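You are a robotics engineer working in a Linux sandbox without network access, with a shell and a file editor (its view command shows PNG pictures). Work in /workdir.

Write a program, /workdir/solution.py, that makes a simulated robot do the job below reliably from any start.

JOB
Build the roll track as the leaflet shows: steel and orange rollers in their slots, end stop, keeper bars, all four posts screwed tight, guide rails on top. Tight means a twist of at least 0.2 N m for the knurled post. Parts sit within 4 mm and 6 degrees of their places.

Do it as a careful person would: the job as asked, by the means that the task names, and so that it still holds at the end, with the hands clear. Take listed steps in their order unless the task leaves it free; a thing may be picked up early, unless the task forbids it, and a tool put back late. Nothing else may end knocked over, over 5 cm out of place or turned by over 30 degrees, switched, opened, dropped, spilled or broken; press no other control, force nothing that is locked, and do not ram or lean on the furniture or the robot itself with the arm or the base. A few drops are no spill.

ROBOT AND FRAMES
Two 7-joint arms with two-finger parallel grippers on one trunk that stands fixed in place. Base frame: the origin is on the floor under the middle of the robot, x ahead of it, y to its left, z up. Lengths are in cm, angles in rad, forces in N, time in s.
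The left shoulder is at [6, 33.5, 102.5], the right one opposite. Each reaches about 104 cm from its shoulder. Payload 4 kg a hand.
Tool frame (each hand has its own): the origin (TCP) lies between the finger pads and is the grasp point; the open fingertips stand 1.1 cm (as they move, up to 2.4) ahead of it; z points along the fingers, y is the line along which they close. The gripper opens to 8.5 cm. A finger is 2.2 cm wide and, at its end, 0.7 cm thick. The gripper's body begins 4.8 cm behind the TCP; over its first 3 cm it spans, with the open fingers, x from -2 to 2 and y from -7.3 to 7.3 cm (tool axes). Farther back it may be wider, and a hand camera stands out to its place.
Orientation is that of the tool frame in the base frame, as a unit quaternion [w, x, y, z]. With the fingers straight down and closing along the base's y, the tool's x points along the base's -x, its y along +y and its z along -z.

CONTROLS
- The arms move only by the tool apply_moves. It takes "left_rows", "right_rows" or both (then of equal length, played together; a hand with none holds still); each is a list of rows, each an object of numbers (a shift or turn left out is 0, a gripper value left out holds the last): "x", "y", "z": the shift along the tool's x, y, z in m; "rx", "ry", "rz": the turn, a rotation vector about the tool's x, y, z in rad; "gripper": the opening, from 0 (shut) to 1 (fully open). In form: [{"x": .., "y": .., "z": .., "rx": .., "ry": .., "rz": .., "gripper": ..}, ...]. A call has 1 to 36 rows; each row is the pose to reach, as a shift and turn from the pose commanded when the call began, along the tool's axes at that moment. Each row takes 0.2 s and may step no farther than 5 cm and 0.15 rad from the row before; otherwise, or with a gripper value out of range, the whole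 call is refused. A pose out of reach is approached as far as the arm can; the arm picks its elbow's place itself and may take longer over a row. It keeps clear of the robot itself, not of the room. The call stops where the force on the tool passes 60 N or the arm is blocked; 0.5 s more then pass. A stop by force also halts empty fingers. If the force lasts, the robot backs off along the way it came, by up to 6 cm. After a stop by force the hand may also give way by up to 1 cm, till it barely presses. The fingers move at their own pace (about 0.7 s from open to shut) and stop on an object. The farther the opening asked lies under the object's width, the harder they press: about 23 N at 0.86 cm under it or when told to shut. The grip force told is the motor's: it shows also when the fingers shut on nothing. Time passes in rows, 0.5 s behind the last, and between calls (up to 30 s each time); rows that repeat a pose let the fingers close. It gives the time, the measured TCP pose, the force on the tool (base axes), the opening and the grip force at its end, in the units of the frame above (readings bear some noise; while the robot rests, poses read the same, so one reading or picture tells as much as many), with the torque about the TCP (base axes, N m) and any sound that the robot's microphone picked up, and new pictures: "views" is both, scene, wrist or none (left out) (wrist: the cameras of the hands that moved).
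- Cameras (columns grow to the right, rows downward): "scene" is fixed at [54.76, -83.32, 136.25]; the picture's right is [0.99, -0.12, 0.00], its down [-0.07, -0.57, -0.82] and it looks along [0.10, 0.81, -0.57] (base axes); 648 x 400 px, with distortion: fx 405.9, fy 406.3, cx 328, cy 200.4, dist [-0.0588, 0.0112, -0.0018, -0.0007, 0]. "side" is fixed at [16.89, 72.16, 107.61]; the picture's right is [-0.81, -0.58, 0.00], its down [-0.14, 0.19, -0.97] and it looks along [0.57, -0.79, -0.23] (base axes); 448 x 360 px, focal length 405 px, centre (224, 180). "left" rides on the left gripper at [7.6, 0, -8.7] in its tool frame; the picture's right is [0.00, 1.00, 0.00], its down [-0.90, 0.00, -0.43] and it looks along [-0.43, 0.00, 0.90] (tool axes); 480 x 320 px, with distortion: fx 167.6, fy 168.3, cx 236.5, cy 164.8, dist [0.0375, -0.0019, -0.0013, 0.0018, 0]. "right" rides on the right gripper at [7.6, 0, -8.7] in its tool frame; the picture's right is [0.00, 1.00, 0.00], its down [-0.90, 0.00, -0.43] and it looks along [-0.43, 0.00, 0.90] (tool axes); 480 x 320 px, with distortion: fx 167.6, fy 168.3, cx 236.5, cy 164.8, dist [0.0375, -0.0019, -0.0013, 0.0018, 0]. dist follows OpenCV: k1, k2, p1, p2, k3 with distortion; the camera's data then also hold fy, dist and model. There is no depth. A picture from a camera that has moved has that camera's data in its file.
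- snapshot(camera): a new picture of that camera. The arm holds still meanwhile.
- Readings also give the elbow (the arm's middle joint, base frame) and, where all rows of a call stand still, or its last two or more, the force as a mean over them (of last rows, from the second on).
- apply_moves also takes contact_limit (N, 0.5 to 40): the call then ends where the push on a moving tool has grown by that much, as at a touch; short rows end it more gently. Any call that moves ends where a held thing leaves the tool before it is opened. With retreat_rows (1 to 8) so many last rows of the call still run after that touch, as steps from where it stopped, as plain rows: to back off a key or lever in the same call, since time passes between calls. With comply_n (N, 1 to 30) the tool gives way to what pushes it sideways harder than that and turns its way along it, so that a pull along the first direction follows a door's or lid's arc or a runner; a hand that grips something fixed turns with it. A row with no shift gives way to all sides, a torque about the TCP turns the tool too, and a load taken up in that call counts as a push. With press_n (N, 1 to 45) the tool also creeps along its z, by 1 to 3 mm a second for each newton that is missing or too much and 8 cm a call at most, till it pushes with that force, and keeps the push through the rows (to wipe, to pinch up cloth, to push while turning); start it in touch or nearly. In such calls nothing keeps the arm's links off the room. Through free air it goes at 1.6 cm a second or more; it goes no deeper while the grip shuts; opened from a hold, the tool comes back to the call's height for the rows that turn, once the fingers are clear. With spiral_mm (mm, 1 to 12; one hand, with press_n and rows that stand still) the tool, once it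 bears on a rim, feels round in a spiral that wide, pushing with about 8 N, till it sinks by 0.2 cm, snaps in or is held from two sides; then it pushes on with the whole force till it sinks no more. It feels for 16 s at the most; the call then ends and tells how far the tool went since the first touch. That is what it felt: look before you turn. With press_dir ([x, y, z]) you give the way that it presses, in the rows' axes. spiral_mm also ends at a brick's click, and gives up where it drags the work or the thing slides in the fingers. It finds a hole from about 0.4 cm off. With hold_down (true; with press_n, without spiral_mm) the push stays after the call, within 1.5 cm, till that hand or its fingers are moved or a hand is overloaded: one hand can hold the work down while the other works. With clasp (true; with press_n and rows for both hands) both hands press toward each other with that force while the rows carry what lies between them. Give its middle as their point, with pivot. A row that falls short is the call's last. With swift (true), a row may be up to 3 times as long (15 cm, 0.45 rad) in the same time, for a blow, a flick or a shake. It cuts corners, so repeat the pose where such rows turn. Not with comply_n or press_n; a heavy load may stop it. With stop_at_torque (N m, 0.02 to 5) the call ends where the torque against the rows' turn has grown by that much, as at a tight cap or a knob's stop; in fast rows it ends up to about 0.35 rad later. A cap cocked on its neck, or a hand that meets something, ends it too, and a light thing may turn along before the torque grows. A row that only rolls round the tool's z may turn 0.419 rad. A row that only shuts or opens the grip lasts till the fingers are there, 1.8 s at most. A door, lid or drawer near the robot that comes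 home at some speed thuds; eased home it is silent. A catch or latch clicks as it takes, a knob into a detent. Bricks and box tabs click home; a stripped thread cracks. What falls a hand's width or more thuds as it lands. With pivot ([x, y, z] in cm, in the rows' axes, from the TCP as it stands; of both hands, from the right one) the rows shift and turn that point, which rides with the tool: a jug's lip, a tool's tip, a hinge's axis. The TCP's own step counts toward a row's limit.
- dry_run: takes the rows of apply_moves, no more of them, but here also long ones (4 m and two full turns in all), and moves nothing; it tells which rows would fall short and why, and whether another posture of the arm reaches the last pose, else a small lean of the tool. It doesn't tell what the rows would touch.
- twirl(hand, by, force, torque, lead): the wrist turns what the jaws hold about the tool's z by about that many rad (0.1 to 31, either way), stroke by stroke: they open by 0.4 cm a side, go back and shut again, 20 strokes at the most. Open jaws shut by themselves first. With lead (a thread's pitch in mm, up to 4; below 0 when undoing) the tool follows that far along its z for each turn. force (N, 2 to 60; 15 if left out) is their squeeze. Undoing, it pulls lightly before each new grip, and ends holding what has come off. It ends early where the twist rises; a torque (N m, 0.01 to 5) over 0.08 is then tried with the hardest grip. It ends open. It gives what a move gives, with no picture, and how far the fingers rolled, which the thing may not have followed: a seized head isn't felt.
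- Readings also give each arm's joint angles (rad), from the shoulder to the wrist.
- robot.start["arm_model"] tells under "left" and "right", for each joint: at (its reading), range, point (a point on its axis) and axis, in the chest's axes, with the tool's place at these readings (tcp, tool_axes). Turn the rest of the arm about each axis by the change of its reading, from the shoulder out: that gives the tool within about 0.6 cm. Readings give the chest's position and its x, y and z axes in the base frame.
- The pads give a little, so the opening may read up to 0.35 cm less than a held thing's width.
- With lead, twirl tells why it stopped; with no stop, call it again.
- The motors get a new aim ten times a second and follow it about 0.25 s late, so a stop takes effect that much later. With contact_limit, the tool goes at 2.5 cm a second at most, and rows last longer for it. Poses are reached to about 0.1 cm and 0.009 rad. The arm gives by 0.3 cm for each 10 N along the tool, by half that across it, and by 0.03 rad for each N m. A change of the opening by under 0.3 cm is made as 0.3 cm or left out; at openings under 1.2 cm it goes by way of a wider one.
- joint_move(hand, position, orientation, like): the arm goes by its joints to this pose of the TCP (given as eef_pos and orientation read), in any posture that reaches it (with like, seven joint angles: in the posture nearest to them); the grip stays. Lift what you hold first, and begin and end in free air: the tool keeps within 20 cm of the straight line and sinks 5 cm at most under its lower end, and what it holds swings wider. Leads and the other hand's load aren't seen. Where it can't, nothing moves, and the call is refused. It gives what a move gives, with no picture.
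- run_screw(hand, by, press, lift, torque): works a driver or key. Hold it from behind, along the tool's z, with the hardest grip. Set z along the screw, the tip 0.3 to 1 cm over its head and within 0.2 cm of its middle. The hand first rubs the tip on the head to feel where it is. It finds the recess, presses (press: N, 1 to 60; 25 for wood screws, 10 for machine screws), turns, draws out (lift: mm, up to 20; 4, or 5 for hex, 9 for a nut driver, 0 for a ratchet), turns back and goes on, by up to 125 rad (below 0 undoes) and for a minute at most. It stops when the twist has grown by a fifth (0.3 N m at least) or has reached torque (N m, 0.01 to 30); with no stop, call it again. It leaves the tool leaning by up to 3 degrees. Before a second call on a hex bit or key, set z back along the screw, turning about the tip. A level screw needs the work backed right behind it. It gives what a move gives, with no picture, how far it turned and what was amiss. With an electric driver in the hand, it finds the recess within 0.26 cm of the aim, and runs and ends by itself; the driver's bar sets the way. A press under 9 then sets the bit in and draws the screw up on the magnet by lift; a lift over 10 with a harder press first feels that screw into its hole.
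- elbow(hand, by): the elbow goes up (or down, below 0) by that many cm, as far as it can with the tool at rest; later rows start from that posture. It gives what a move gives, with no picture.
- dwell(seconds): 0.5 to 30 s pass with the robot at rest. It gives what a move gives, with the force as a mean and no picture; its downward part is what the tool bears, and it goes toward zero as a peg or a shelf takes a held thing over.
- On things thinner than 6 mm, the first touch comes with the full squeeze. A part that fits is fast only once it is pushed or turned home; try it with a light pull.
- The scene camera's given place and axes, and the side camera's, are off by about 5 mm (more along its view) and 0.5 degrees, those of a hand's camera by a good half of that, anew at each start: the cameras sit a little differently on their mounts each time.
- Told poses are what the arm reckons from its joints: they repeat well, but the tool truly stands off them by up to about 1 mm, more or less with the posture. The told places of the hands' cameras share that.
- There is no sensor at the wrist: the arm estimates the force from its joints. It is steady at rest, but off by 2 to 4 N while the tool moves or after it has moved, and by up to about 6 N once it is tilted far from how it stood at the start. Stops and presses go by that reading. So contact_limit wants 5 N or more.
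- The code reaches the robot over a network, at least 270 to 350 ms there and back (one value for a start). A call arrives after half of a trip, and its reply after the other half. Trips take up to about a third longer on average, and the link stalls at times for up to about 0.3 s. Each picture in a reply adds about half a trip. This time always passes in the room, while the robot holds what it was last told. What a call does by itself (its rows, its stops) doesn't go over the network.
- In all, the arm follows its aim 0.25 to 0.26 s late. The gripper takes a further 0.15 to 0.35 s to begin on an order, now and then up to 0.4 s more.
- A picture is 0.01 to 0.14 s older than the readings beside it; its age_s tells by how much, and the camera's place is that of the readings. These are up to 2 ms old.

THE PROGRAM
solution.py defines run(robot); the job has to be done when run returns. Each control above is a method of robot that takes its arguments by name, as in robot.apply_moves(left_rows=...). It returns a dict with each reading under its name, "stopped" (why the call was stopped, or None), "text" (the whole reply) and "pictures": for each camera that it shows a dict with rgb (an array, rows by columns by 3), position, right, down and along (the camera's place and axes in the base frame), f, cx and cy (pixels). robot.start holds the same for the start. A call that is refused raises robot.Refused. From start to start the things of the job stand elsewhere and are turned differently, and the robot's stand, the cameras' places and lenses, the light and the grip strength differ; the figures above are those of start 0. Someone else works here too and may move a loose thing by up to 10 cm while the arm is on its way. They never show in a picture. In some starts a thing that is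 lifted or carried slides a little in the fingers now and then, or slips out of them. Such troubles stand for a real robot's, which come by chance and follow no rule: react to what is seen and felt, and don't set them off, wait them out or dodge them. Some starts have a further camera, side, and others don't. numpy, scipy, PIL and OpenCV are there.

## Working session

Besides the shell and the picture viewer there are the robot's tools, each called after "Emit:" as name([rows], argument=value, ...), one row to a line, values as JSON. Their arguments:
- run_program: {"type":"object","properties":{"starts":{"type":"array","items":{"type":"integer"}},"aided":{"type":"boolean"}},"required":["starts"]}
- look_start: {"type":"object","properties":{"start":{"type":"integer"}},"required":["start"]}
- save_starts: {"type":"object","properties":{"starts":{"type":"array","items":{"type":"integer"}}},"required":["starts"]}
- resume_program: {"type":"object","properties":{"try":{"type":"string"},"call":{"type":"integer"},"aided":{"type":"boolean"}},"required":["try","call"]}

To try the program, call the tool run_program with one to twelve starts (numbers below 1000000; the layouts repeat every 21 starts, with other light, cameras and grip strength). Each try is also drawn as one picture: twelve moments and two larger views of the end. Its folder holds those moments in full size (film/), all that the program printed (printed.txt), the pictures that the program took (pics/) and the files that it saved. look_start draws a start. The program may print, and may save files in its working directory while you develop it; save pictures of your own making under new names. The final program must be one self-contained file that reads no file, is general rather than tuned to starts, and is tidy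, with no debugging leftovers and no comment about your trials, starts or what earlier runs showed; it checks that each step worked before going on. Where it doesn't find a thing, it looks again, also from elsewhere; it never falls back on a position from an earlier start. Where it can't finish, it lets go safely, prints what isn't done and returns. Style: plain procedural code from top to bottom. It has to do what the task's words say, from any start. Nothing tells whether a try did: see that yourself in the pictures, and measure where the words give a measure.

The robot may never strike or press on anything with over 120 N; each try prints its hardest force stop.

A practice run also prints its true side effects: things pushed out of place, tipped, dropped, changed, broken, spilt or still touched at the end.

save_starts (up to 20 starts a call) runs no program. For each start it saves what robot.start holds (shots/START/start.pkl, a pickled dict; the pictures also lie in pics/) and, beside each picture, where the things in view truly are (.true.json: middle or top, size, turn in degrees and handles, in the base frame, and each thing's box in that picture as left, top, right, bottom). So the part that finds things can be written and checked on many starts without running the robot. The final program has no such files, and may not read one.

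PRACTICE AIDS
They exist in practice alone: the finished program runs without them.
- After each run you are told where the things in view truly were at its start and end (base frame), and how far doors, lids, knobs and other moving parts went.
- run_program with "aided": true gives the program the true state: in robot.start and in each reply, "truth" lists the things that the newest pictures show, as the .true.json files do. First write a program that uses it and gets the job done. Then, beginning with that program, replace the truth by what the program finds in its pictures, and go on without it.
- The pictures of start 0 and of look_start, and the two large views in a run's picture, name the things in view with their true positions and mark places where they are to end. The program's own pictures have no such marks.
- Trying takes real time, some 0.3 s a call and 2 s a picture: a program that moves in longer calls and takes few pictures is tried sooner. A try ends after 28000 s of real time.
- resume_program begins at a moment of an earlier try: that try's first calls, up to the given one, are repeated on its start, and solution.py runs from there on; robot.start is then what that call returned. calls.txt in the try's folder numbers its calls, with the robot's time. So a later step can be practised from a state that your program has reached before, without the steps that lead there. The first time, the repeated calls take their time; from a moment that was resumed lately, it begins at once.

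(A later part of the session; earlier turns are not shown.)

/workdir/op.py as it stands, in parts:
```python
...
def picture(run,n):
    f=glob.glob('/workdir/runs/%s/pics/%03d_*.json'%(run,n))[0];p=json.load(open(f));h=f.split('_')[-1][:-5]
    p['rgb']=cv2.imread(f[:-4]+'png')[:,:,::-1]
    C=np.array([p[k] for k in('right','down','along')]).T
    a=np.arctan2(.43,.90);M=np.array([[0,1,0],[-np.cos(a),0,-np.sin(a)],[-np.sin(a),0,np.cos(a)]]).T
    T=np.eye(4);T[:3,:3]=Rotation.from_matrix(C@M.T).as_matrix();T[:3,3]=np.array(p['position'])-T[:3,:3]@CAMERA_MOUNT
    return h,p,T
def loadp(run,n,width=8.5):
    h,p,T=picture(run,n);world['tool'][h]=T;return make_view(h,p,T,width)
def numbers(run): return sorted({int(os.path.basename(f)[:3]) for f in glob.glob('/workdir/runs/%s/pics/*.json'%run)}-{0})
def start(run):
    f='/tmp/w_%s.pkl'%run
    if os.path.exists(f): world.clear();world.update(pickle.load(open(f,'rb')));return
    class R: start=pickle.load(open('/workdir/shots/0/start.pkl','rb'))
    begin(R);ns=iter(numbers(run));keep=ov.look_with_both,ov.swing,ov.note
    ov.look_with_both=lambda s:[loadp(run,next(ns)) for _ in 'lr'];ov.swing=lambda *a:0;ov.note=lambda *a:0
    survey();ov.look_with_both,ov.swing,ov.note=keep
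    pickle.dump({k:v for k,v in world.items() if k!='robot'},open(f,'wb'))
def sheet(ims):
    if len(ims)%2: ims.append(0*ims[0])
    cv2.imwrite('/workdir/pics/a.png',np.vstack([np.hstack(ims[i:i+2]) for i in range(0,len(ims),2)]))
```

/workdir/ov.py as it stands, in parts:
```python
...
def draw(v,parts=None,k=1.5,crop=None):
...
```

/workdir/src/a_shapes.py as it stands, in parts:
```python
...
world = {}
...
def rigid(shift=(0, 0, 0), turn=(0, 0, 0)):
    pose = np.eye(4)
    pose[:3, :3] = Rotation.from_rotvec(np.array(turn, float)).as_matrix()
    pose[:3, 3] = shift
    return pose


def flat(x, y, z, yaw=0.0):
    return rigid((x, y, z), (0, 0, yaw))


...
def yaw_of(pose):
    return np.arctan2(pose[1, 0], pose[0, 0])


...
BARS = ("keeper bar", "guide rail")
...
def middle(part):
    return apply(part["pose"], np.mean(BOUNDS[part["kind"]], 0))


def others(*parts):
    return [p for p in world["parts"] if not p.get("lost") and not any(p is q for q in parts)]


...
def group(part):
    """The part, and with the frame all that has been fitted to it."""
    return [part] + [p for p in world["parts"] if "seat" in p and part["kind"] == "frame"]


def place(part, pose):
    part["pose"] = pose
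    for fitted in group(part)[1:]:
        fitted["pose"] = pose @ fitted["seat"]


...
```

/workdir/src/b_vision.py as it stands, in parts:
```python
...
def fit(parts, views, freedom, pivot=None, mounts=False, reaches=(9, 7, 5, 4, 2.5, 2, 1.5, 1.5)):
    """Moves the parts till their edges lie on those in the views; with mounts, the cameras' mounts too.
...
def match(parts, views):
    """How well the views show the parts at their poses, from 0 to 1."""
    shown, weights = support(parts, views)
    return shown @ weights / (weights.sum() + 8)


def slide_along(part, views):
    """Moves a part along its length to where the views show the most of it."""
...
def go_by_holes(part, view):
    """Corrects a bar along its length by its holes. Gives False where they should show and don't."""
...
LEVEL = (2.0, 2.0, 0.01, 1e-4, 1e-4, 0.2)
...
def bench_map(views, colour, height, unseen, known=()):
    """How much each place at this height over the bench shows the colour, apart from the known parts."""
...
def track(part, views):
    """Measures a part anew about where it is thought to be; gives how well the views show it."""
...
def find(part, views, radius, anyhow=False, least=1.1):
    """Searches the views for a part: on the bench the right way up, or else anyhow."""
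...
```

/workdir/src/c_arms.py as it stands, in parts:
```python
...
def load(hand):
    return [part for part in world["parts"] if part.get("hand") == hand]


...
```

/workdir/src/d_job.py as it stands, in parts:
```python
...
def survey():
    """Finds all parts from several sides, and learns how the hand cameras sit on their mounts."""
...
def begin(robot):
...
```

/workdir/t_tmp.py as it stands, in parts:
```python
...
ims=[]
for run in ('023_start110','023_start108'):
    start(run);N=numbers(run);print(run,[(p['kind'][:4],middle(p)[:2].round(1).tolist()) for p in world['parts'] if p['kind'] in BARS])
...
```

View /workdir/pics/a.png

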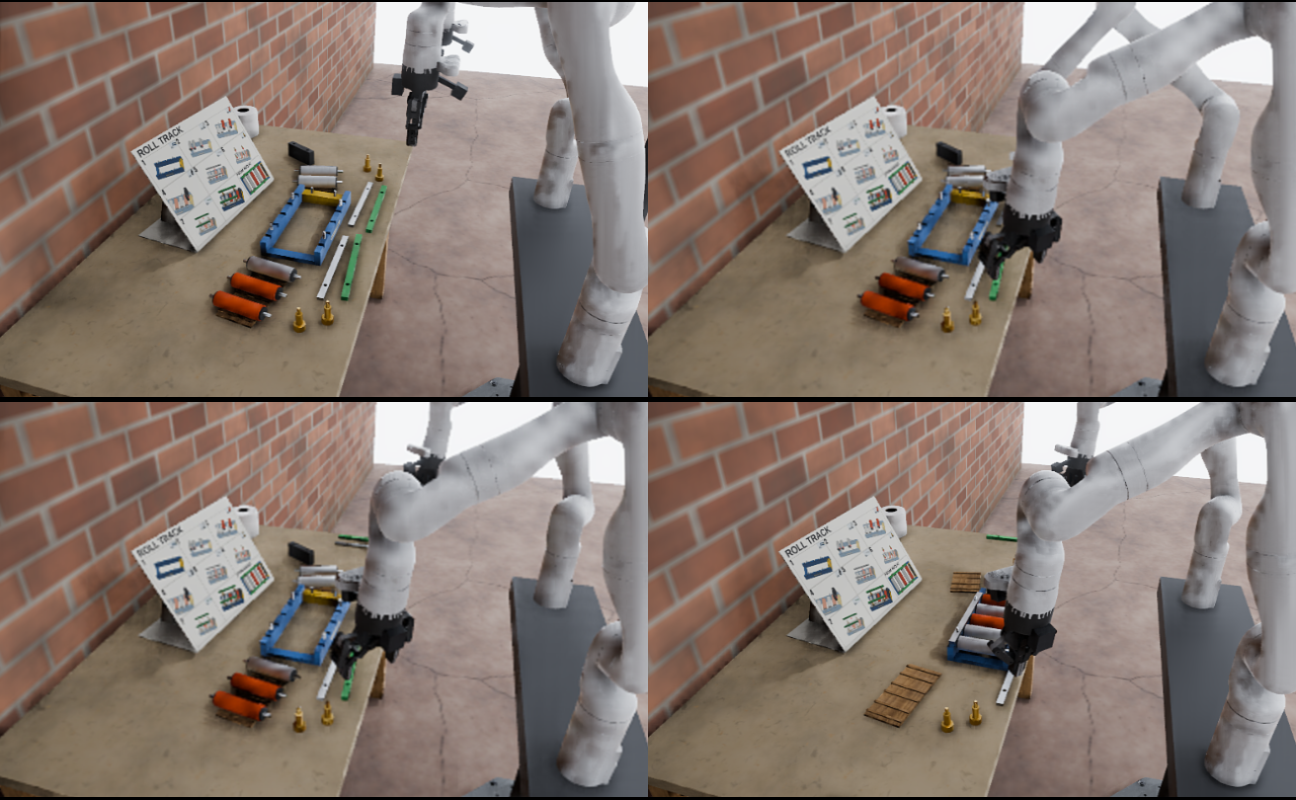

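```bash
cd /workdir; cat > t_109.py <<'E'
from op import *
import ov
run='023_start109'
class R: start=pickle.load(open('/workdir/shots/0/start.pkl','rb'))
begin(R);ns=iter(numbers(run));V=[]
def lw(s):
    v=[loadp(run,next(ns)) for _ in 'lr'];V.extend(v);return v
ov.look_with_both=lw;ov.swing=lambda *a:0
_s=ov.settle
def st(part,views,freedom=LEVEL):
    b=middle(part);r=_s(part,views,freedom)
    if part['kind']=='keeper bar':print('  settle',b.round(1),middle(part).round(1),round(np.degrees(yaw_of(part['pose']))),round(r,2))
    return r
ov.settle=st
survey()
m=bench_map(V,'steel',0.54,0.2)
cv2.imwrite('/tmp/m.png',cv2.resize((m*255).clip(0,255).astype('u1')[::-1,::-1],None,fx=2.5,fy=2.5))
ims=[draw(V[i]) for i in (0,4)]
a=np.hstack(ims);b=cv2.imread('/tmp/m.png')
cv2.imwrite('pics/a.png',np.vstack([a,b]))
E
python3 t_109.py
```

```text
find frame 4 1.65 [72.12 -0.38 77.43] [0. 0. 1.] -91
  settle [ 60.8 -16.2  74.5] [ 60.8 -16.2  74.5] 88 0.93
find keeper bar 4 2.21 [ 60.77 -16.24  74.46] [0. 0. 1.] 88
  settle [60.8 14.2 74.5] [60.7 14.3 74.5] 90 0.65
  settle [60.8 16.8 74.5] [60.7 16.  74.5] 90 0.44
  settle [ 93.2 -11.2  74.5] [ 93.8 -11.1  74.5] 82 0.86
  settle [60.8 11.8 74.5] [60.8 12.3 74.5] 89 0.5
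find keeper bar 4 1.5 [ 93.84 -11.17  74.45] [0. 0. 1.] 82
find guide rail 4 2.29 [ 55.84 -14.78  74.61] [ 0. -0.  1.] 90
find guide rail 4 1.64 [56.3  12.93 74.6 ] [-0. -0.  1.] 95
find steel roller 4 2.23 [ 75.91 -22.11  76.45] [0. 0. 1.] 13
find steel roller 4 2.02 [ 77.42 -28.96  76.47] [ 0. -0.  1.] 12
find steel roller 4 2.06 [74.3  22.06 76.46] [-0.  0.  1.] 171
find orange roller 4 2.23 [75.4  29.   76.47] [0. 0. 1.] 171
find orange roller 4 2.12 [76.52 35.9  76.45] [0. 0. 1.] 171
find end stop 4 2.43 [ 87.05 -39.71  76.5 ] [-0. -0.  1.] 149
find post 4 2.12 [57.37 33.19 77.  ] [0. 0. 1.] 0
find post 4 2.21 [ 58.23 -32.58  77.  ] [ 0. -0.  1.] 0
find post 4 2.32 [ 63.3  -37.89  77.  ] [ 0. -0.  1.] 1
find post 4 2.02 [62.62 36.8  77.  ] [-0.  0.  1.] 0
mounts [('left', array([-0.15,  0.25,  0.2 ]), array([-0.0017,  0.0002, -0.0002])), ('right', array([-0.07, -0.08,  0.02]), array([-0.0004,  0.0002, -0.0101]))] 15
```

View /workdir/pics/a.png

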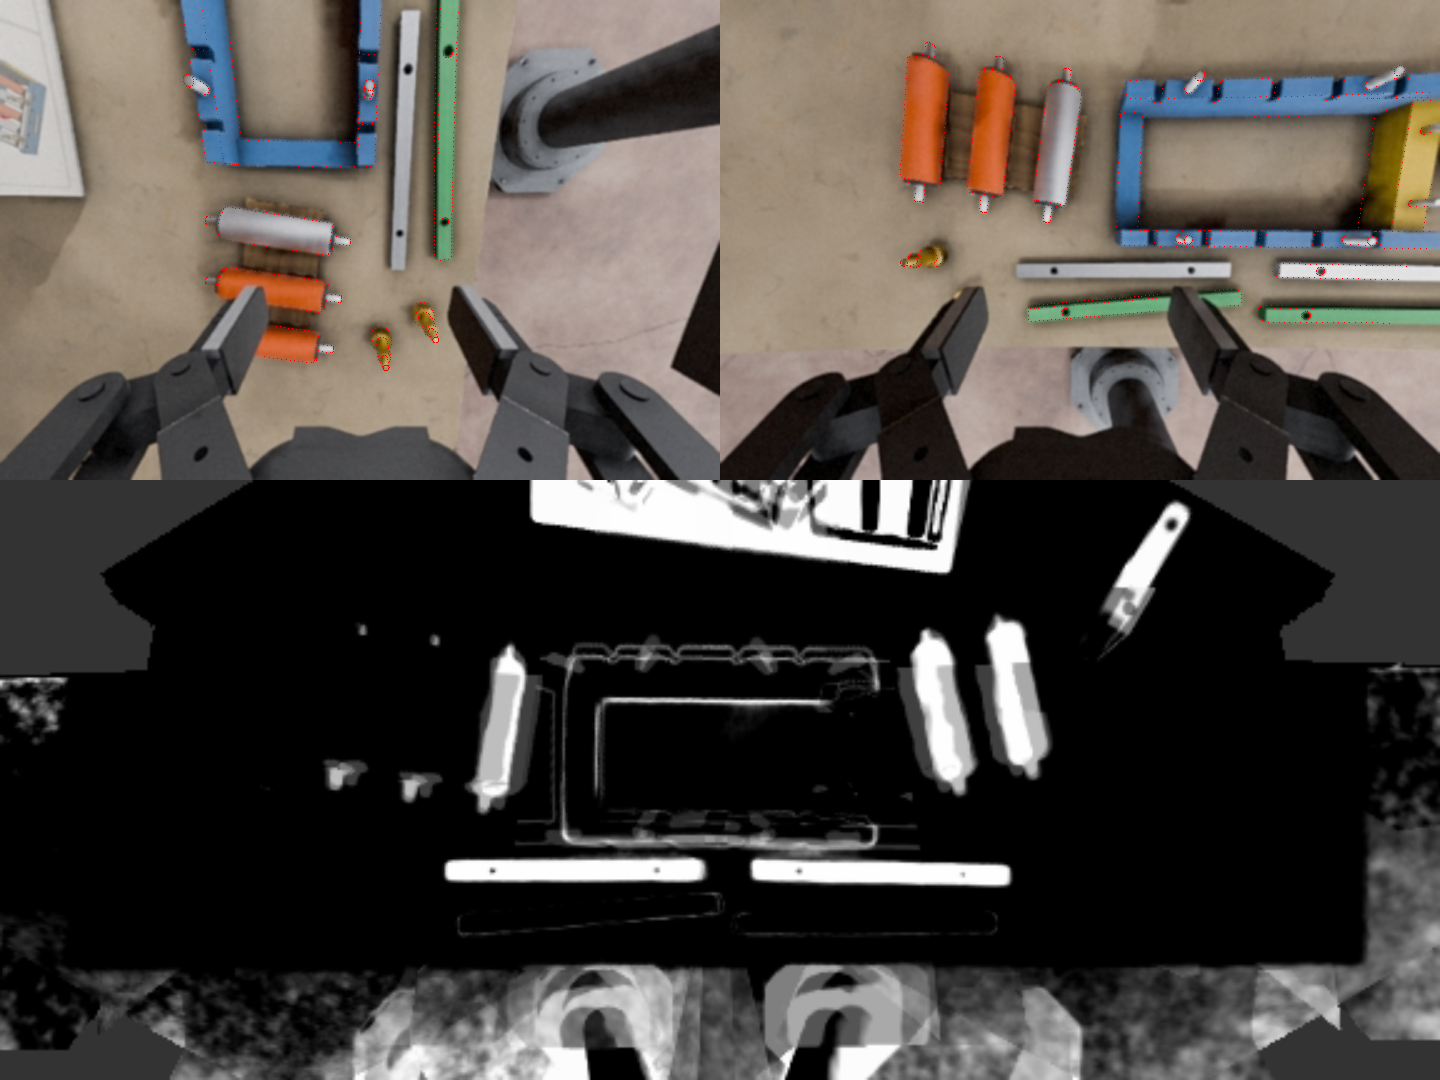

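```bash
cd /workdir; cat runs/023_start110/printed.txt; cat > t_110.py <<'E'
from op import *
import ov
for run,ns in (('023_start110',(283,298,314,330)),('023_start108',(281,))):
  start(run);N=numbers(run)
  for n in ns:
    prev=N[N.index(n)-1]
    v0=loadp(run,prev,3.2);v=loadp(run,n,1.45)
    T=world['tool'][v['hand']]
    print(run,n,prev,T[:3,3].round(2),round(np.degrees(yaw_of(T))))
    for p in world['parts']: p['lost']=True
    k=[p for p in world['parts'] if p['kind']=='keeper bar'][0];r=[p for p in world['parts'] if p['kind']=='guide rail'][0]
    k['pose']=flat(*T[:2,3],74);r['pose']=flat(*T[:2,3],74)
    find(k,[v0],10,least=.7);find(r,[v0],14,least=.7)
    if k['lost']: k['lost']=False;k['pose']=flat(*T[:2,3],74,yaw_of(T))
    a=draw(v0,others())
    aimed=k['pose'];track(k,[v]);print(go_by_holes(k,v),(k['pose']-aimed)[:3,3].round(2))
    ims=globals().setdefault('ims',[]);ims+=[a[:400],draw(v,others())[:400]]
sheet(ims[:2]+ims[6:])
E
python3 t_110.py
```

```text
Setback: the fingers missed the keeper bar.
Setback: the fingers missed the keeper bar.
Setback: the fingers missed the keeper bar.
Setback: the fingers missed the keeper bar.
Post screwed down, twist 0.17 N m.
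Post screwed down, twist 0.23 N m.
Post screwed down, twist 0.21 N m.
Post screwed down, twist 0.17 N m.
The roll track is built.
023_start110 283 278 [57.07 58.52 77.03] 5
find keeper bar 4 2.3 [63.36 58.88 74.45] [-0.  0.  1.] 5
find guide rail 4 1.88 [65.87 61.34 74.6 ] [-0.  0.  1.] 1
along 0.61 0.85 [4.85 0.35 0.  ]
track keeper bar 0.85 [4.87 0.44 0.01] -0.64
holes keeper bar 16 0.04 0.12 -1.45
False [4.87 0.44 0.01]
023_start110 298 294 [56.89 58.61 77.01] 4
find keeper bar 4 2.13 [63.33 59.02 74.45] [0. 0. 1.] 4
find guide rail 4 1.68 [65.92 61.59 74.6 ] [-0.  0.  1.] 1
along 0.61 0.85 [4.85 0.31 0.  ]
track keeper bar 0.85 [4.88 0.32 0.01] -0.65
holes keeper bar 16 0.07 0.08 -1.45
False [4.88 0.32 0.01]
023_start110 314 309 [57.01 58.67 76.99] 4
find keeper bar 4 2.2 [63.31 59.07 74.45] [-0.  0.  1.] 4
find guide rail 4 1.74 [66.02 61.67 74.6 ] [-0.  0.  1.] 1
along 0.61 0.85 [4.85 0.3  0.  ]
track keeper bar 0.85 [4.91 0.29 0.  ] -0.24
holes keeper bar 16 0.04 0.09 -1.45
False [4.91 0.29 0.  ]
023_start110 330 325 [60.88 58.95 77.02] 4
find keeper bar 4 2.11 [63.32 59.04 74.45] [-0.  0.  1.] 4
find guide rail 4 1.8 [66.12 61.72 74.6 ] [0. 0. 1.] 1
track keeper bar 0.93 [0.01 0.06 0.  ] -0.35
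holes keeper bar 32 0.67 0.67 0.0
True [0.01 0.06 0.  ]
023_start108 281 276 [62.13 46.99 76.76] -3
find keeper bar 4 2.32 [62.44 47.   74.45] [0. 0. 1.] 177
find guide rail 4 2.35 [65.65 61.07 74.6 ] [-0.  0.  1.] 0
track keeper bar 0.92 [ 0.01 -0.02  0.  ] -0.02
holes keeper bar 16 0.73 0.73 0.0
True [ 0.01 -0.02  0.  ]
```

View /workdir/pics/a.png

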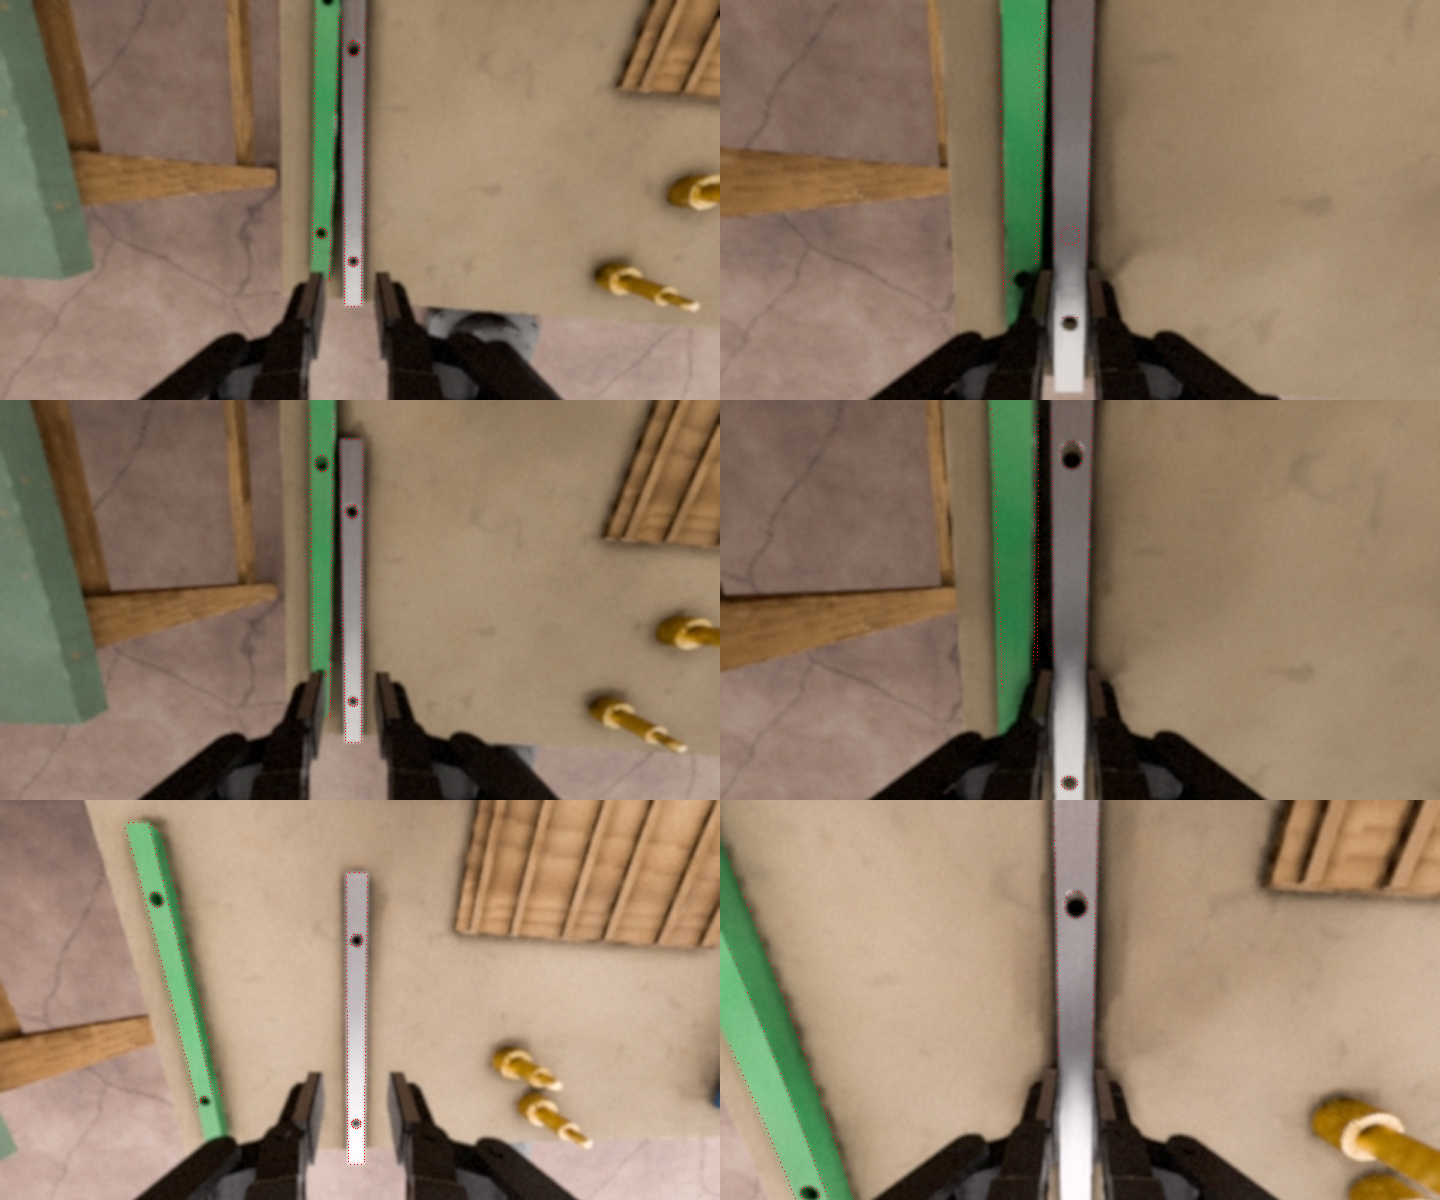

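```bash
cd /workdir; cat > t_lst.py <<'E'
from op import *
import sys
run=sys.argv[1];a,b=int(sys.argv[2]),int(sys.argv[3])
print(' | '.join('%d%s %s'%(n,picture(run,n)[0][0],picture(run,n)[2][:3,3].round(1).tolist()) for n in numbers(run) if a<=n<=b))
E
python3 t_lst.py 023_start108 20 330; echo; python3 t_lst.py 023_start110 20 360; cat runs/023_start108/printed.txt runs/023_start106/printed.txt runs/023_start111/printed.txt
```

```text
22r [56.5, -14.4, 85.4] | 28r [56.5, -14.4, 76.8] | 33r [65.7, -61.0, 85.4] | 42r [61.1, -14.8, 85.3] | 47r [61.2, -14.8, 76.7] | 52r [65.5, -54.9, 85.5] | 61l [54.0, 13.5, 85.3] | 66l [54.1, 13.5, 76.8] | 71l [65.2, 61.1, 85.5] | 78l [61.2, 13.2, 85.4] | 83l [61.1, 13.1, 76.7] | 88l [65.3, 55.1, 85.4] | 96l [65.9, 22.2, 94.0] | 97r [66.0, -22.0, 94.1] | 99l [62.6, 20.1, 94.0] | 100r [62.8, -20.0, 93.9] | 104r [71.3, -2.0, 85.5] | 109r [71.3, -2.0, 77.7] | 115r [53.9, -1.9, 85.1] | 118l [72.3, 21.5, 85.6] | 123l [72.4, 21.4, 77.9] | 128l [61.7, 11.7, 86.1] | 130l [61.7, 11.7, 81.8] | 139l [61.8, 11.7, 85.3] | 142r [76.6, -22.8, 85.4] | 147r [76.6, -22.9, 77.8] | 152r [61.7, 6.4, 86.0] | 154r [61.9, 6.4, 81.6] | 163r [62.0, 6.4, 85.3] | 165r [76.4, -29.9, 85.4] | 169r [76.5, -29.9, 77.8] | 174r [61.7, -4.3, 86.0] | 176r [61.6, -4.4, 81.7] | 186r [61.7, -4.4, 85.4] | 189l [74.3, 35.5, 85.3] | 194l [74.4, 35.4, 77.9] | 198l [61.4, 1.1, 86.1] | 200l [61.5, 1.0, 81.7] | 211l [61.4, 1.0, 85.3] | 213l [73.3, 28.5, 85.6] | 218l [73.4, 28.4, 77.9] | 222l [61.4, -9.8, 86.0] | 224l [61.1, -9.8, 81.7] | 234l [61.2, -9.8, 85.4] | 237r [66.0, -39.6, 85.4] | 242r [66.1, -39.6, 79.3] | 246r [61.3, -14.2, 88.0] | 248r [61.3, -14.3, 84.8] | 259r [61.3, -14.3, 86.7] | 262l [65.3, 55.1, 86.8] | 270l [57.4, 32.1, 94.8] | 272l [49.6, 50.0, 95.0] | 274l [61.8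, 58.2, 95.0] | 276l [62.1, 47.1, 86.8] | 281l [62.1, 47.0, 76.8] | 285l [69.0, 1.2, 87.0] | 287l [69.0, 1.1, 84.0] | 295l [69.1, 1.2, 86.7] | 299r [65.7, -54.8, 86.7] | 303r [65.8, -54.9, 76.8] | 307r [55.0, 0.8, 86.9] | 309r [55.1, 0.9, 84.1] | 318r [55.1, 0.8, 86.9] | 321l [59.7, 33.4, 86.7] | 329l [69.2, 8.8, 87.3]

22r [55.8, -16.4, 85.3] | 28r [56.0, -16.2, 76.8] | 33r [65.6, -57.9, 85.7] | 42r [60.4, -16.9, 85.2] | 47r [60.3, -18.8, 76.7] | 52r [61.7, -51.9, 85.5] | 61l [57.2, 17.8, 85.4] | 66l [57.3, 17.8, 76.8] | 71l [65.4, 61.1, 85.6] | 78l [61.0, 19.0, 85.3] | 83l [60.8, 18.9, 76.7] | 88l [61.7, 51.1, 85.4] | 95l [66.0, 22.3, 94.1] | 97r [66.1, -22.2, 93.9] | 99l [62.6, 20.0, 93.9] | 100r [62.8, -20.0, 93.9] | 104r [65.1, -1.8, 85.5] | 109r [65.1, -1.8, 77.7] | 114r [54.0, -2.2, 85.2] | 118l [73.4, 22.3, 85.2] | 123l [73.6, 22.4, 77.8] | 127l [61.6, 11.8, 86.0] | 129l [61.6, 11.6, 81.7] | 140l [61.7, 11.5, 85.2] | 144r [80.1, -22.8, 85.5] | 148r [80.0, -22.7, 77.6] | 153r [61.7, 6.2, 86.1] | 155r [61.7, 6.3, 81.7] | 166r [61.8, 6.1, 85.3] | 168r [79.2, -29.5, 85.5] | 173r [79.0, -29.7, 77.7] | 177r [61.5, -4.5, 86.0] | 180r [61.3, -4.5, 81.6] | 190r [61.6, -4.6, 85.4] | 194l [74.2, 36.5, 85.4] | 198l [74.3, 36.3, 77.8] | 203l [61.6, 1.0, 86.1] | 205l [61.4, 0.9, 81.7] | 216l [61.6, 0.8, 85.2] | 218l [73.9, 29.5, 85.5] | 223l [74.0, 29.4, 77.9] | 227l [61.3, -9.9, 86.2] | 229l [61.1, -10.0, 81.7] | 238l [61.3, -9.9, 85.2] | 241r [65.7, -39.7, 85.5] | 245r [65.6, -39.9, 79.3] | 250r [61.3, -14.4, 88.1] | 252r [61.2, -14.5, 84.8] | 260r [61.4, -14.5, 86.6] | 263l [65.5, 51.1, 86.6] | 271l [57.6, 32.1, 95.0] | 273l [49.5, 50.2, 95.0] | 275l [61.9, 58.3, 94.9] | 278l [56.9, 58.5, 86.7] | 283l [57.1, 58.5, 77.0] | 287l [60.0, 32.1, 94.8] | 289l [51.9, 50.1, 94.9] |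 291l [62.0, 58.3, 95.0] | 294l [56.9, 58.6, 86.7] | 298l [56.9, 58.6, 77.0] | 302l [60.0, 32.1, 94.8] | 304l [51.9, 50.2, 94.9] | 306l [61.9, 58.3, 95.0] | 309l [56.9, 58.8, 86.6] | 314l [57.0, 58.7, 77.0] | 318l [59.9, 32.2, 94.9] | 320l [51.9, 50.0, 94.9] | 322l [62.0, 58.3, 95.0] | 325l [60.8, 59.0, 86.6] | 330l [60.9, 58.9, 77.0] | 334l [69.1, 3.3, 87.4] | 336l [69.1, 3.2, 84.1] | 345l [69.0, 1.1, 86.6] | 348r [65.7, -52.1, 86.7] | 352r [65.5, -52.0, 76.8] | 356r [54.9, 0.5, 86.9] | 358r [54.9, 0.6, 83.9]
Setback: the fingers missed the keeper bar.
Post screwed down, twist 0.21 N m.
Post screwed down, twist 0.20 N m.
Post screwed down, twist 0.35 N m.
Post screwed down, twist 0.45 N m.
The roll track is built.
Setback: the fingers met something on the way to the guide rail.
Post screwed down, twist 0.45 N m.
Post screwed down, twist 0.21 N m.
Post screwed down, twist 0.20 N m.
Post screwed down, twist 0.24 N m.
The roll track is built.
Post screwed down, twist 0.18 N m.
Post screwed down, twist 0.26 N m.
Post screwed down, twist 0.11 N m.
Post screwed down, twist 0.45 N m.
Setback: the fingers met something on the way to the guide rail.
The roll track is built.
```

```bash
cd /workdir; python3 t_lst.py 023_start106 20 95; python3 t_lst.py 023_start106 440 700; echo; python3 t_lst.py 023_start111 20 95; python3 t_lst.py 023_start111 440 700
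```

```text
22r [55.0, -16.8, 85.4] | 31r [49.6, -4.3, 94.9] | 33r [41.8, -22.3, 95.0] | 36r [56.1, -30.5, 94.9] | 39r [56.3, -24.0, 85.4] | 44r [56.3, -24.0, 76.8] | 49r [65.6, -60.9, 85.6] | 57r [61.4, -14.9, 85.5] | 62r [61.5, -15.0, 76.8] | 67r [65.6, -54.9, 85.8] | 76l [56.6, 14.5, 85.3] | 81l [56.7, 14.4, 76.8] | 86l [65.4, 60.9, 85.5] | 93l [61.3, 16.0, 85.3]
446r [54.9, -8.2, 90.5] | 448r [65.4, -60.9, 90.3] | 452r [65.7, -60.8, 76.8] | 456r [69.0, -0.6, 90.5] | 458r [69.1, -0.6, 89.0] | 468r [69.1, -0.6, 90.1] | 471l [65.6, 60.9, 90.1] | 476l [65.5, 61.0, 76.8] | 480l [54.8, 0.1, 90.3] | 482l [54.8, 0.0, 89.0] | 492l [54.8, 0.1, 90.0] | 494l [66.0, 22.0, 94.0] | 495r [66.1, -22.2, 93.9] | 497l [62.6, 19.9, 94.0] | 498r [62.7, -19.9, 94.0] | 500l [50.1, 10.0, 91.2] | 501r [50.2, -13.2, 91.2] | 509l [60.5, 8.4, 91.2] | 510r [63.8, -14.6, 91.1]

22r [54.1, -12.3, 85.4] | 28r [54.0, -12.4, 76.8] | 33r [65.4, -61.0, 85.6] | 42r [60.2, -16.5, 85.2] | 47r [60.1, -16.5, 76.8] | 52r [65.6, -54.9, 85.5] | 61l [55.4, 15.9, 85.3] | 66l [55.6, 15.9, 76.7] | 72l [65.6, 60.9, 85.4] | 79l [60.8, 16.6, 85.4] | 84l [60.9, 16.7, 76.8] | 89l [63.7, 54.7, 85.6]
458r [54.4, -7.1, 90.5] | 461l [65.7, 60.8, 90.2] | 467l [57.8, 31.8, 94.9] | 470l [49.9, 49.8, 94.9] | 472l [62.1, 58.1, 94.9] | 474l [71.6, 58.8, 90.1] | 478l [71.6, 58.9, 76.8] | 482l [69.1, 1.1, 90.5] | 484l [68.9, 1.1, 88.9] | 493l [68.9, 1.1, 90.1] | 496r [65.6, -61.0, 90.1] | 500r [65.6, -60.9, 76.8] | 505r [54.4, 0.7, 90.2] | 507r [54.5, 0.7, 89.0] | 515r [54.6, 0.5, 90.1] | 517l [66.1, 22.0, 93.9] | 518r [66.1, -22.0, 94.0] | 520l [62.8, 19.9, 93.9] | 521r [62.6, -20.0, 94.0] | 523l [50.1, 11.1, 91.3] | 524r [49.7, -12.1, 91.2] | 531l [58.2, 8.8, 91.0] | 532r [62.9, -14.0, 91.1]
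```

```bash
cd /workdir; python3 t_lst.py 023_start100 90 135; cat > t_sl2.py <<'E'
from op import *
import ov
def both(part,views):
    out=[]
    p0=part['pose']
    for k in range(2):
        if k: slide_along(part,views)
        a=fit(group(part),views,LEVEL,rigid(middle(part)));s=match(group(part),views)
        out.append((round(s,2),round(a,2),(part['pose']-p0)[:2,3].round(1)))
    place(part,p0);return out
run='023_start100';start(run);N=numbers(run);f=world['frame']
for p in world['parts']:
    if p['kind'] in BARS:p['lost']=True
P=f['pose']
for n,w in ((104,3.2),(109,1.45)):
    n=min(N,key=lambda m:abs(m-n));v=loadp(run,n,w)
    for d in (0,3,5.4,-5.4,8):
        place(f,P@rigid((d,0,0)));print(n,d,both(f,[v]))
run='023_start110';start(run)
for p in world['parts']: p['lost']=True
k=[p for p in world['parts'] if p['kind']=='keeper bar'][0];r=[p for p in world['parts'] if p['kind']=='guide rail'][0]
v0=loadp(run,278,3.2);v=loadp(run,283,1.45);T=world['tool']['left']
k['pose']=flat(*T[:2,3],74);r['pose']=flat(*T[:2,3],74)
find(k,[v0],10,least=.7);find(r,[v0],14,least=.7);P=k['pose']
for u in (v0,v):
    for d in (0,3,5.4,-5.4,8):
        place(k,P@rigid((d,0,0)));print(d,both(k,[u]))
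E
python3 t_sl2.py
```

```text
96l [66.2, 22.1, 93.9] | 98r [65.9, -22.1, 94.0] | 100l [62.8, 20.0, 94.0] | 101r [62.6, -20.1, 94.0] | 105l [71.0, 2.4, 85.5] | 110l [71.0, 2.3, 77.7] | 116r [65.4, 9.1, 94.9] | 118r [57.6, -8.9, 94.9] | 120r [61.9, -17.2, 94.9] | 124l [71.0, 2.4, 85.5] | 128l [71.0, 2.3, 77.7] | 135r [65.7, 8.9, 94.8]
105 0 [(np.float64(0.86), np.float64(0.61), array([0.1, 0.1])), (np.float64(0.86), np.float64(0.61), array([0.1, 0.1]))]
105 3 [(np.float64(0.43), np.float64(0.28), array([0.1, 0.2])), (np.float64(0.86), np.float64(0.61), array([0.3, 3. ]))]
105 5.4 [(np.float64(0.53), np.float64(0.38), array([0.1, 0. ])), (np.float64(0.86), np.float64(0.61), array([0.4, 5.4]))]
105 -5.4 [(np.float64(0.51), np.float64(0.39), array([0.1, 0.1])), (np.float64(0.86), np.float64(0.61), array([-0.3, -5.3]))]
105 8 [(np.float64(0.48), np.float64(0.31), array([ 0.1, -0.1])), (np.float64(0.86), np.float64(0.61), array([0.6, 8. ]))]
110 0 [(np.float64(0.75), np.float64(0.42), array([0.1, 0. ])), (np.float64(0.73), np.float64(0.25), array([ 0.1, -2. ]))]
110 3 [(np.float64(0.56), np.float64(0.22), array([0.2, 0.4])), (np.float64(0.78), np.float64(0.28), array([ 0. , -2.1]))]
110 5.4 [(np.float64(0.8), np.float64(0.27), array([0.1, 0.2])), (np.float64(0.8), np.float64(0.28), array([0.2, 0.2]))]
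110 -5.4 [(np.float64(0.32), np.float64(0.16), array([ 0.3, -0.1])), (np.float64(0.72), np.float64(0.24), array([-0.3, -7.4]))]
110 8 [(np.float64(0.53), np.float64(0.24), array([-0.5, -8.5])), (np.float64(0.69), np.float64(0.23), array([ 0.1, -0.2]))]
find keeper bar 4 2.3 [63.36 58.88 74.45] [-0.  0.  1.] 5
find guide rail 4 1.88 [65.87 61.34 74.6 ] [-0.  0.  1.] 1
0 [(np.float64(0.88), np.float64(0.71), array([-0., -0.])), (np.float64(0.88), np.float64(0.71), array([-0., -0.]))]
3 [(np.float64(0.77), np.float64(0.65), array([-0.2, -0. ])), (np.float64(0.88), np.float64(0.71), array([-3. , -0.2]))]
5.4 [(np.float64(0.83), np.float64(0.66), array([-0.5, -0. ])), (np.float64(0.88), np.float64(0.71), array([-5.4, -0.4]))]
-5.4 [(np.float64(0.63), np.float64(0.52), array([0.5, 0. ])), (np.float64(0.88), np.float64(0.71), array([5.4, 0.4]))]
8 [(np.float64(0.7), np.float64(0.61), array([-0., -0.])), (np.float64(0.88), np.float64(0.71), array([-8. , -0.7]))]
0 [(np.float64(0.61), np.float64(0.61), array([0. , 0.1])), (np.float64(0.85), np.float64(0.52), array([4.9, 0.4]))]
3 [(np.float64(0.64), np.float64(0.51), array([0.2, 0.1])), (np.float64(0.85), np.float64(0.52), array([1.9, 0.2]))]
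5.4 [(np.float64(0.85), np.float64(0.52), array([-0.5, -0. ])), (np.float64(0.85), np.float64(0.52), array([-0.5, -0. ]))]
-5.4 [(np.float64(0.93), np.float64(0.48), array([1.3, 0.3])), (np.float64(0.85), np.float64(0.52), array([10.2,  0.9]))]
8 [(np.float64(0.72), np.float64(0.5), array([-0.1, -0. ])), (np.float64(0.85), np.float64(0.52), array([-3.1, -0.2]))]
```

```bash
cd /workdir; grep -h -A1 "twirl" runs/0{14,15,16,17}*/log.txt | grep TEXT | sed -E 's/[0-9]+\.[0-9]+ (rad|s|cm)/N \1/g; s/fingers rolled: [-0-9.]+//; s/strokes: [0-9]+//' | sort | uniq -c | sort -rn | cut -c1-420 | head -24; ls runs/*/log.txt | tail -20
```

```text
     37    TEXT  | 
     15    TEXT  |  | stopped: the twist at the wrist rose to the torque asked for
      1    TEXT  |  | stopped: the grip shut on nothing
      1    TEXT  |  | stopped: it turns too hard, or the strokes slip, at about 0.34 N m
      1    TEXT  |  | stopped: it turns too hard, or the strokes slip, at about 0.28 N m
      1    TEXT  |  | stopped: it turns too hard, or the strokes slip, at about 0.27 N m
      1    TEXT  |  | stopped: it turns too hard, or the strokes slip, at about 0.26 N m
runs/014_start41/log.txt
runs/014_start51/log.txt
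runs/014_start54/log.txt
runs/014_start58/log.txt
runs/014_start61/log.txt
runs/015_start30/log.txt
runs/015_start41/log.txt
runs/015_start5/log.txt
runs/016_start10/log.txt
runs/016_start40/log.txt
runs/016_start9/log.txt
runs/017_start10/log.txt
runs/017_start33/log.txt
runs/017_start9/log.txt
runs/018_start33/log.txt
runs/019_start33/log.txt
runs/020_start12/log.txt
runs/020_start13/log.txt
runs/021_start12/log.txt
runs/022_start33/log.txt
```

```bash
cd /workdir; grep -n -A45 "== step .* \['post'\]" runs/022_start33/log.txt | cut -c1-330 | tail -50
```

```text
43-frame 0.73 [ 0.   -0.04 -0.02] 0.02
44-track post 0.85 [-0.02 -0.02  0.  ] -0.09
45-sits post 0.03 [0.02 0.02]
46:== step 10 install_next ['post'] after call 359
47-plan post right -1.58 4.2 [ 57.11 -33.5   77.06] 52 None
48- #360 1019s apply_moves  l n17 [47.73, 42.07, 98.97] F[0.3, 0.7, 0.1] w4.03 T-0.14 J-0.1,1.2 
49- #361 1021s apply_moves  r n7 [57.07, -33.52, 90.03] F[-1.9, -2.8, 1.2] w4.20 T0.03 J0.2,1.0 
50- #362 1022s apply_moves {'views': 'wrist'} r n1 [57.11, -33.49, 90.05] F[-1.6, -2.4, 1.5] w4.20 T0.01 J0.2,1.0 
51-track post 0.83 [-0.04  0.01 -0.  ] -0.08
52-plan post right -1.58 4.2 [ 57.07 -33.49  77.06] 52 None
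53- #363 1024s apply_moves  r n2 [57.11, -33.5, 90.04] F[-2.0, -1.7, 0.1] w4.20 T-0.03 J0.2,1.0 
54- #364 1030s apply_moves {'contact_limit': 8} r n26 [57.04, -33.51, 76.99] F[-1.0, -1.9, 0.5] w4.20 T-0.03 J0.2,1.1 
55- #365 1032s apply_moves  r n1 [57.06, -33.5, 77.02] F[-0.9, -1.6, 1.1] w2.60 T-0.06 J0.2,1.1 
56- #366 1034s apply_moves {'contact_limit': 15} r n3 [57.0, -33.5, 78.08] F[-1.3, -1.9, -2.1] w2.60 T-0.17 J0.2,1.1 
57- #367 1036s apply_moves  r n9 [57.01, -33.48, 90.7] F[-0.2, -0.2, 0.3] w2.60 T-0.12 J0.2,1.0 
58- #368 1040s apply_moves  r n12 [69.01, -8.33, 90.57] F[-2.6, -1.1, 0.1] w2.60 T0.01 J0.0,1.2 
59- #369 1041s apply_moves {'views': 'wrist'} r n1 [69.02, -8.35, 90.61] F[-2.5, -1.0, 0.1] w2.60 T-0.02 J0.0,1.2 
60-grip post 0.5 0.82 [-0.1   0.08 -0.01] loose 0.62 [ 0.03  0.07 -0.25] -2.5
61-frame 0.62 [-0.03 -0.03  0.04] -0.01
62- #370 1044s apply_moves  r n7 [68.92, -8.33, 84.34] F[-1.6, -0.7, 1.7] w2.60 T0.04 J0.0,1.2 
63- #371 1045s apply_moves {'views': 'wrist'} r n1 [68.91, -8.35, 84.34] F[-1.7, -0.7, 1.7] w2.60 T0.04 J0.0,1.2 
64-grip post 0.51 0.81 [-0.08  0.07 -0.02] loose 0.59 [ 0.03  0.07 -0.23] -2.2
65-frame 0.64 [ 0.02 -0.    0.06] -0.01
66- #372 1047s apply_moves  r n2 [69.0, -8.31, 84.29] F[-1.7, -1.5, -0.1] w2.60 T0.05 J0.0,1.2 
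67- #373 1048s apply_moves  r n2 [68.97, -8.28, 84.41] F[-2.5, -2.0, -1.2] w2.60 T-0.1 J0.0,1.2 
68- #374 1051s apply_moves {'contact_limit': 6} r n7 [68.97, -8.36, 82.94] F[-2.3, -1.3, 1.3] w2.60 T-0.01 J0.0,1.2 stopped in row 7 (right hand): the force
69-lowered 0.4
70- #375 1115s twirl {'by': 15.0, 'lead': 1.0, 'force': 30, 'torque': 0.35} r n0 [68.99, -8.33, 82.61] F[-0.7, -2.1, 0.9] w3.93 T-0.04 J0.2,-1.2 
71-   TEXT fingers rolled: 14.992 | strokes: 6
72- #376 1116s apply_moves  r n1 [68.99, -8.33, 82.61] F[-0.9, -2.2, 1.0] w3.93 T-0.04 J0.2,-1.2 
73- #377 1117s apply_moves {'contact_limit': 8} r n2 [68.99, -8.33, 82.61] F[-0.9, -2.1, 1.0] w3.93 T-0.05 J0.2,-1.2 
74- #378 1183s twirl {'by': 15.0, 'lead': 1.0, 'force': 30, 'torque': 0.35} r n0 [68.97, -8.37, 82.43] F[-1.9, -1.7, 0.5] w3.93 T0.01 J0.5,-2.8 
75-   TEXT fingers rolled: 14.312 | strokes: 6
76- #379 1184s apply_moves  r n1 [68.97, -8.37, 82.44] F[-2.0, -1.5, 0.6] w3.93 T0.0 J0.5,-2.8 
77- #380 1186s apply_moves {'contact_limit': 8} r n2 [68.97, -8.38, 82.54] F[-2.4, -1.5, -0.3] w3.93 T-0.15 J0.5,-2.8 
78- #381 1242s twirl {'by': 15.0, 'lead': 1.0, 'force': 30, 'torque': 0.35} r n0 [68.97, -8.39, 82.56] F[-0.4, 0.5, 2.2] w3.97 T-0.16 J0.0,-0.3 it turns too hard, or the strokes slip, 
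79-   TEXT fingers rolled: 6.405 | strokes: 5 | stopped: it turns too hard, or the strokes slip, at about 0.30 N m
80- #382 1243s apply_moves  r n1 [68.97, -8.39, 82.56] F[-0.5, 0.5, 2.1] w3.97 T-0.14 J0.0,-0.3 
81- #383 1245s apply_moves {'contact_limit': 8} r n2 [68.97, -8.39, 82.56] F[-0.7, 0.6, 2.1] w3.97 T-0.16 J0.0,-0.3 
82-turned 35.709 1
83- #384 1249s apply_moves  r n15 [69.03, -8.47, 82.53] F[-0.7, -1.1, 2.3] w3.97 T-0.08 J-0.5,2.4 
84- #385 1251s apply_moves  r n1 [69.03, -8.37, 82.54] F[-0.8, 0.4, 2.5] w2.60 T-0.12 J-0.5,2.4 
85- #386 1254s apply_moves {'stop_at_torque': 0.45} r n7 [69.0, -8.42, 82.54] F[0.3, -0.1, 2.4] w2.60 T0.11 J-0.3,1.1 
86- #387 1257s apply_moves  r n1 [69.01, -8.41, 82.61] F[-0.7, -1.2, 1.6] w4.03 T-0.11 J-0.3,1.1 
87- #388 1259s apply_moves  r n6 [68.98, -8.4, 90.6] F[-1.8, -1.3, -0.7] w4.03 T-0.15 J-0.3,1.1 
88- #389 1260s apply_moves {'views': 'wrist'} r n1 [68.98, -8.42, 90.55] F[-1.9, -1.5, -0.9] w4.03 T-0.16 J-0.3,1.1 
89-frame 0.67 [-0.01  0.02 -0.01] 0.02
90-track post 0.86 [-0.02  0.05 -0.  ] 0.0
91-sits post 0.03 [0.01 0.01]
92:== step 11 install_next ['post'] after call 389
```

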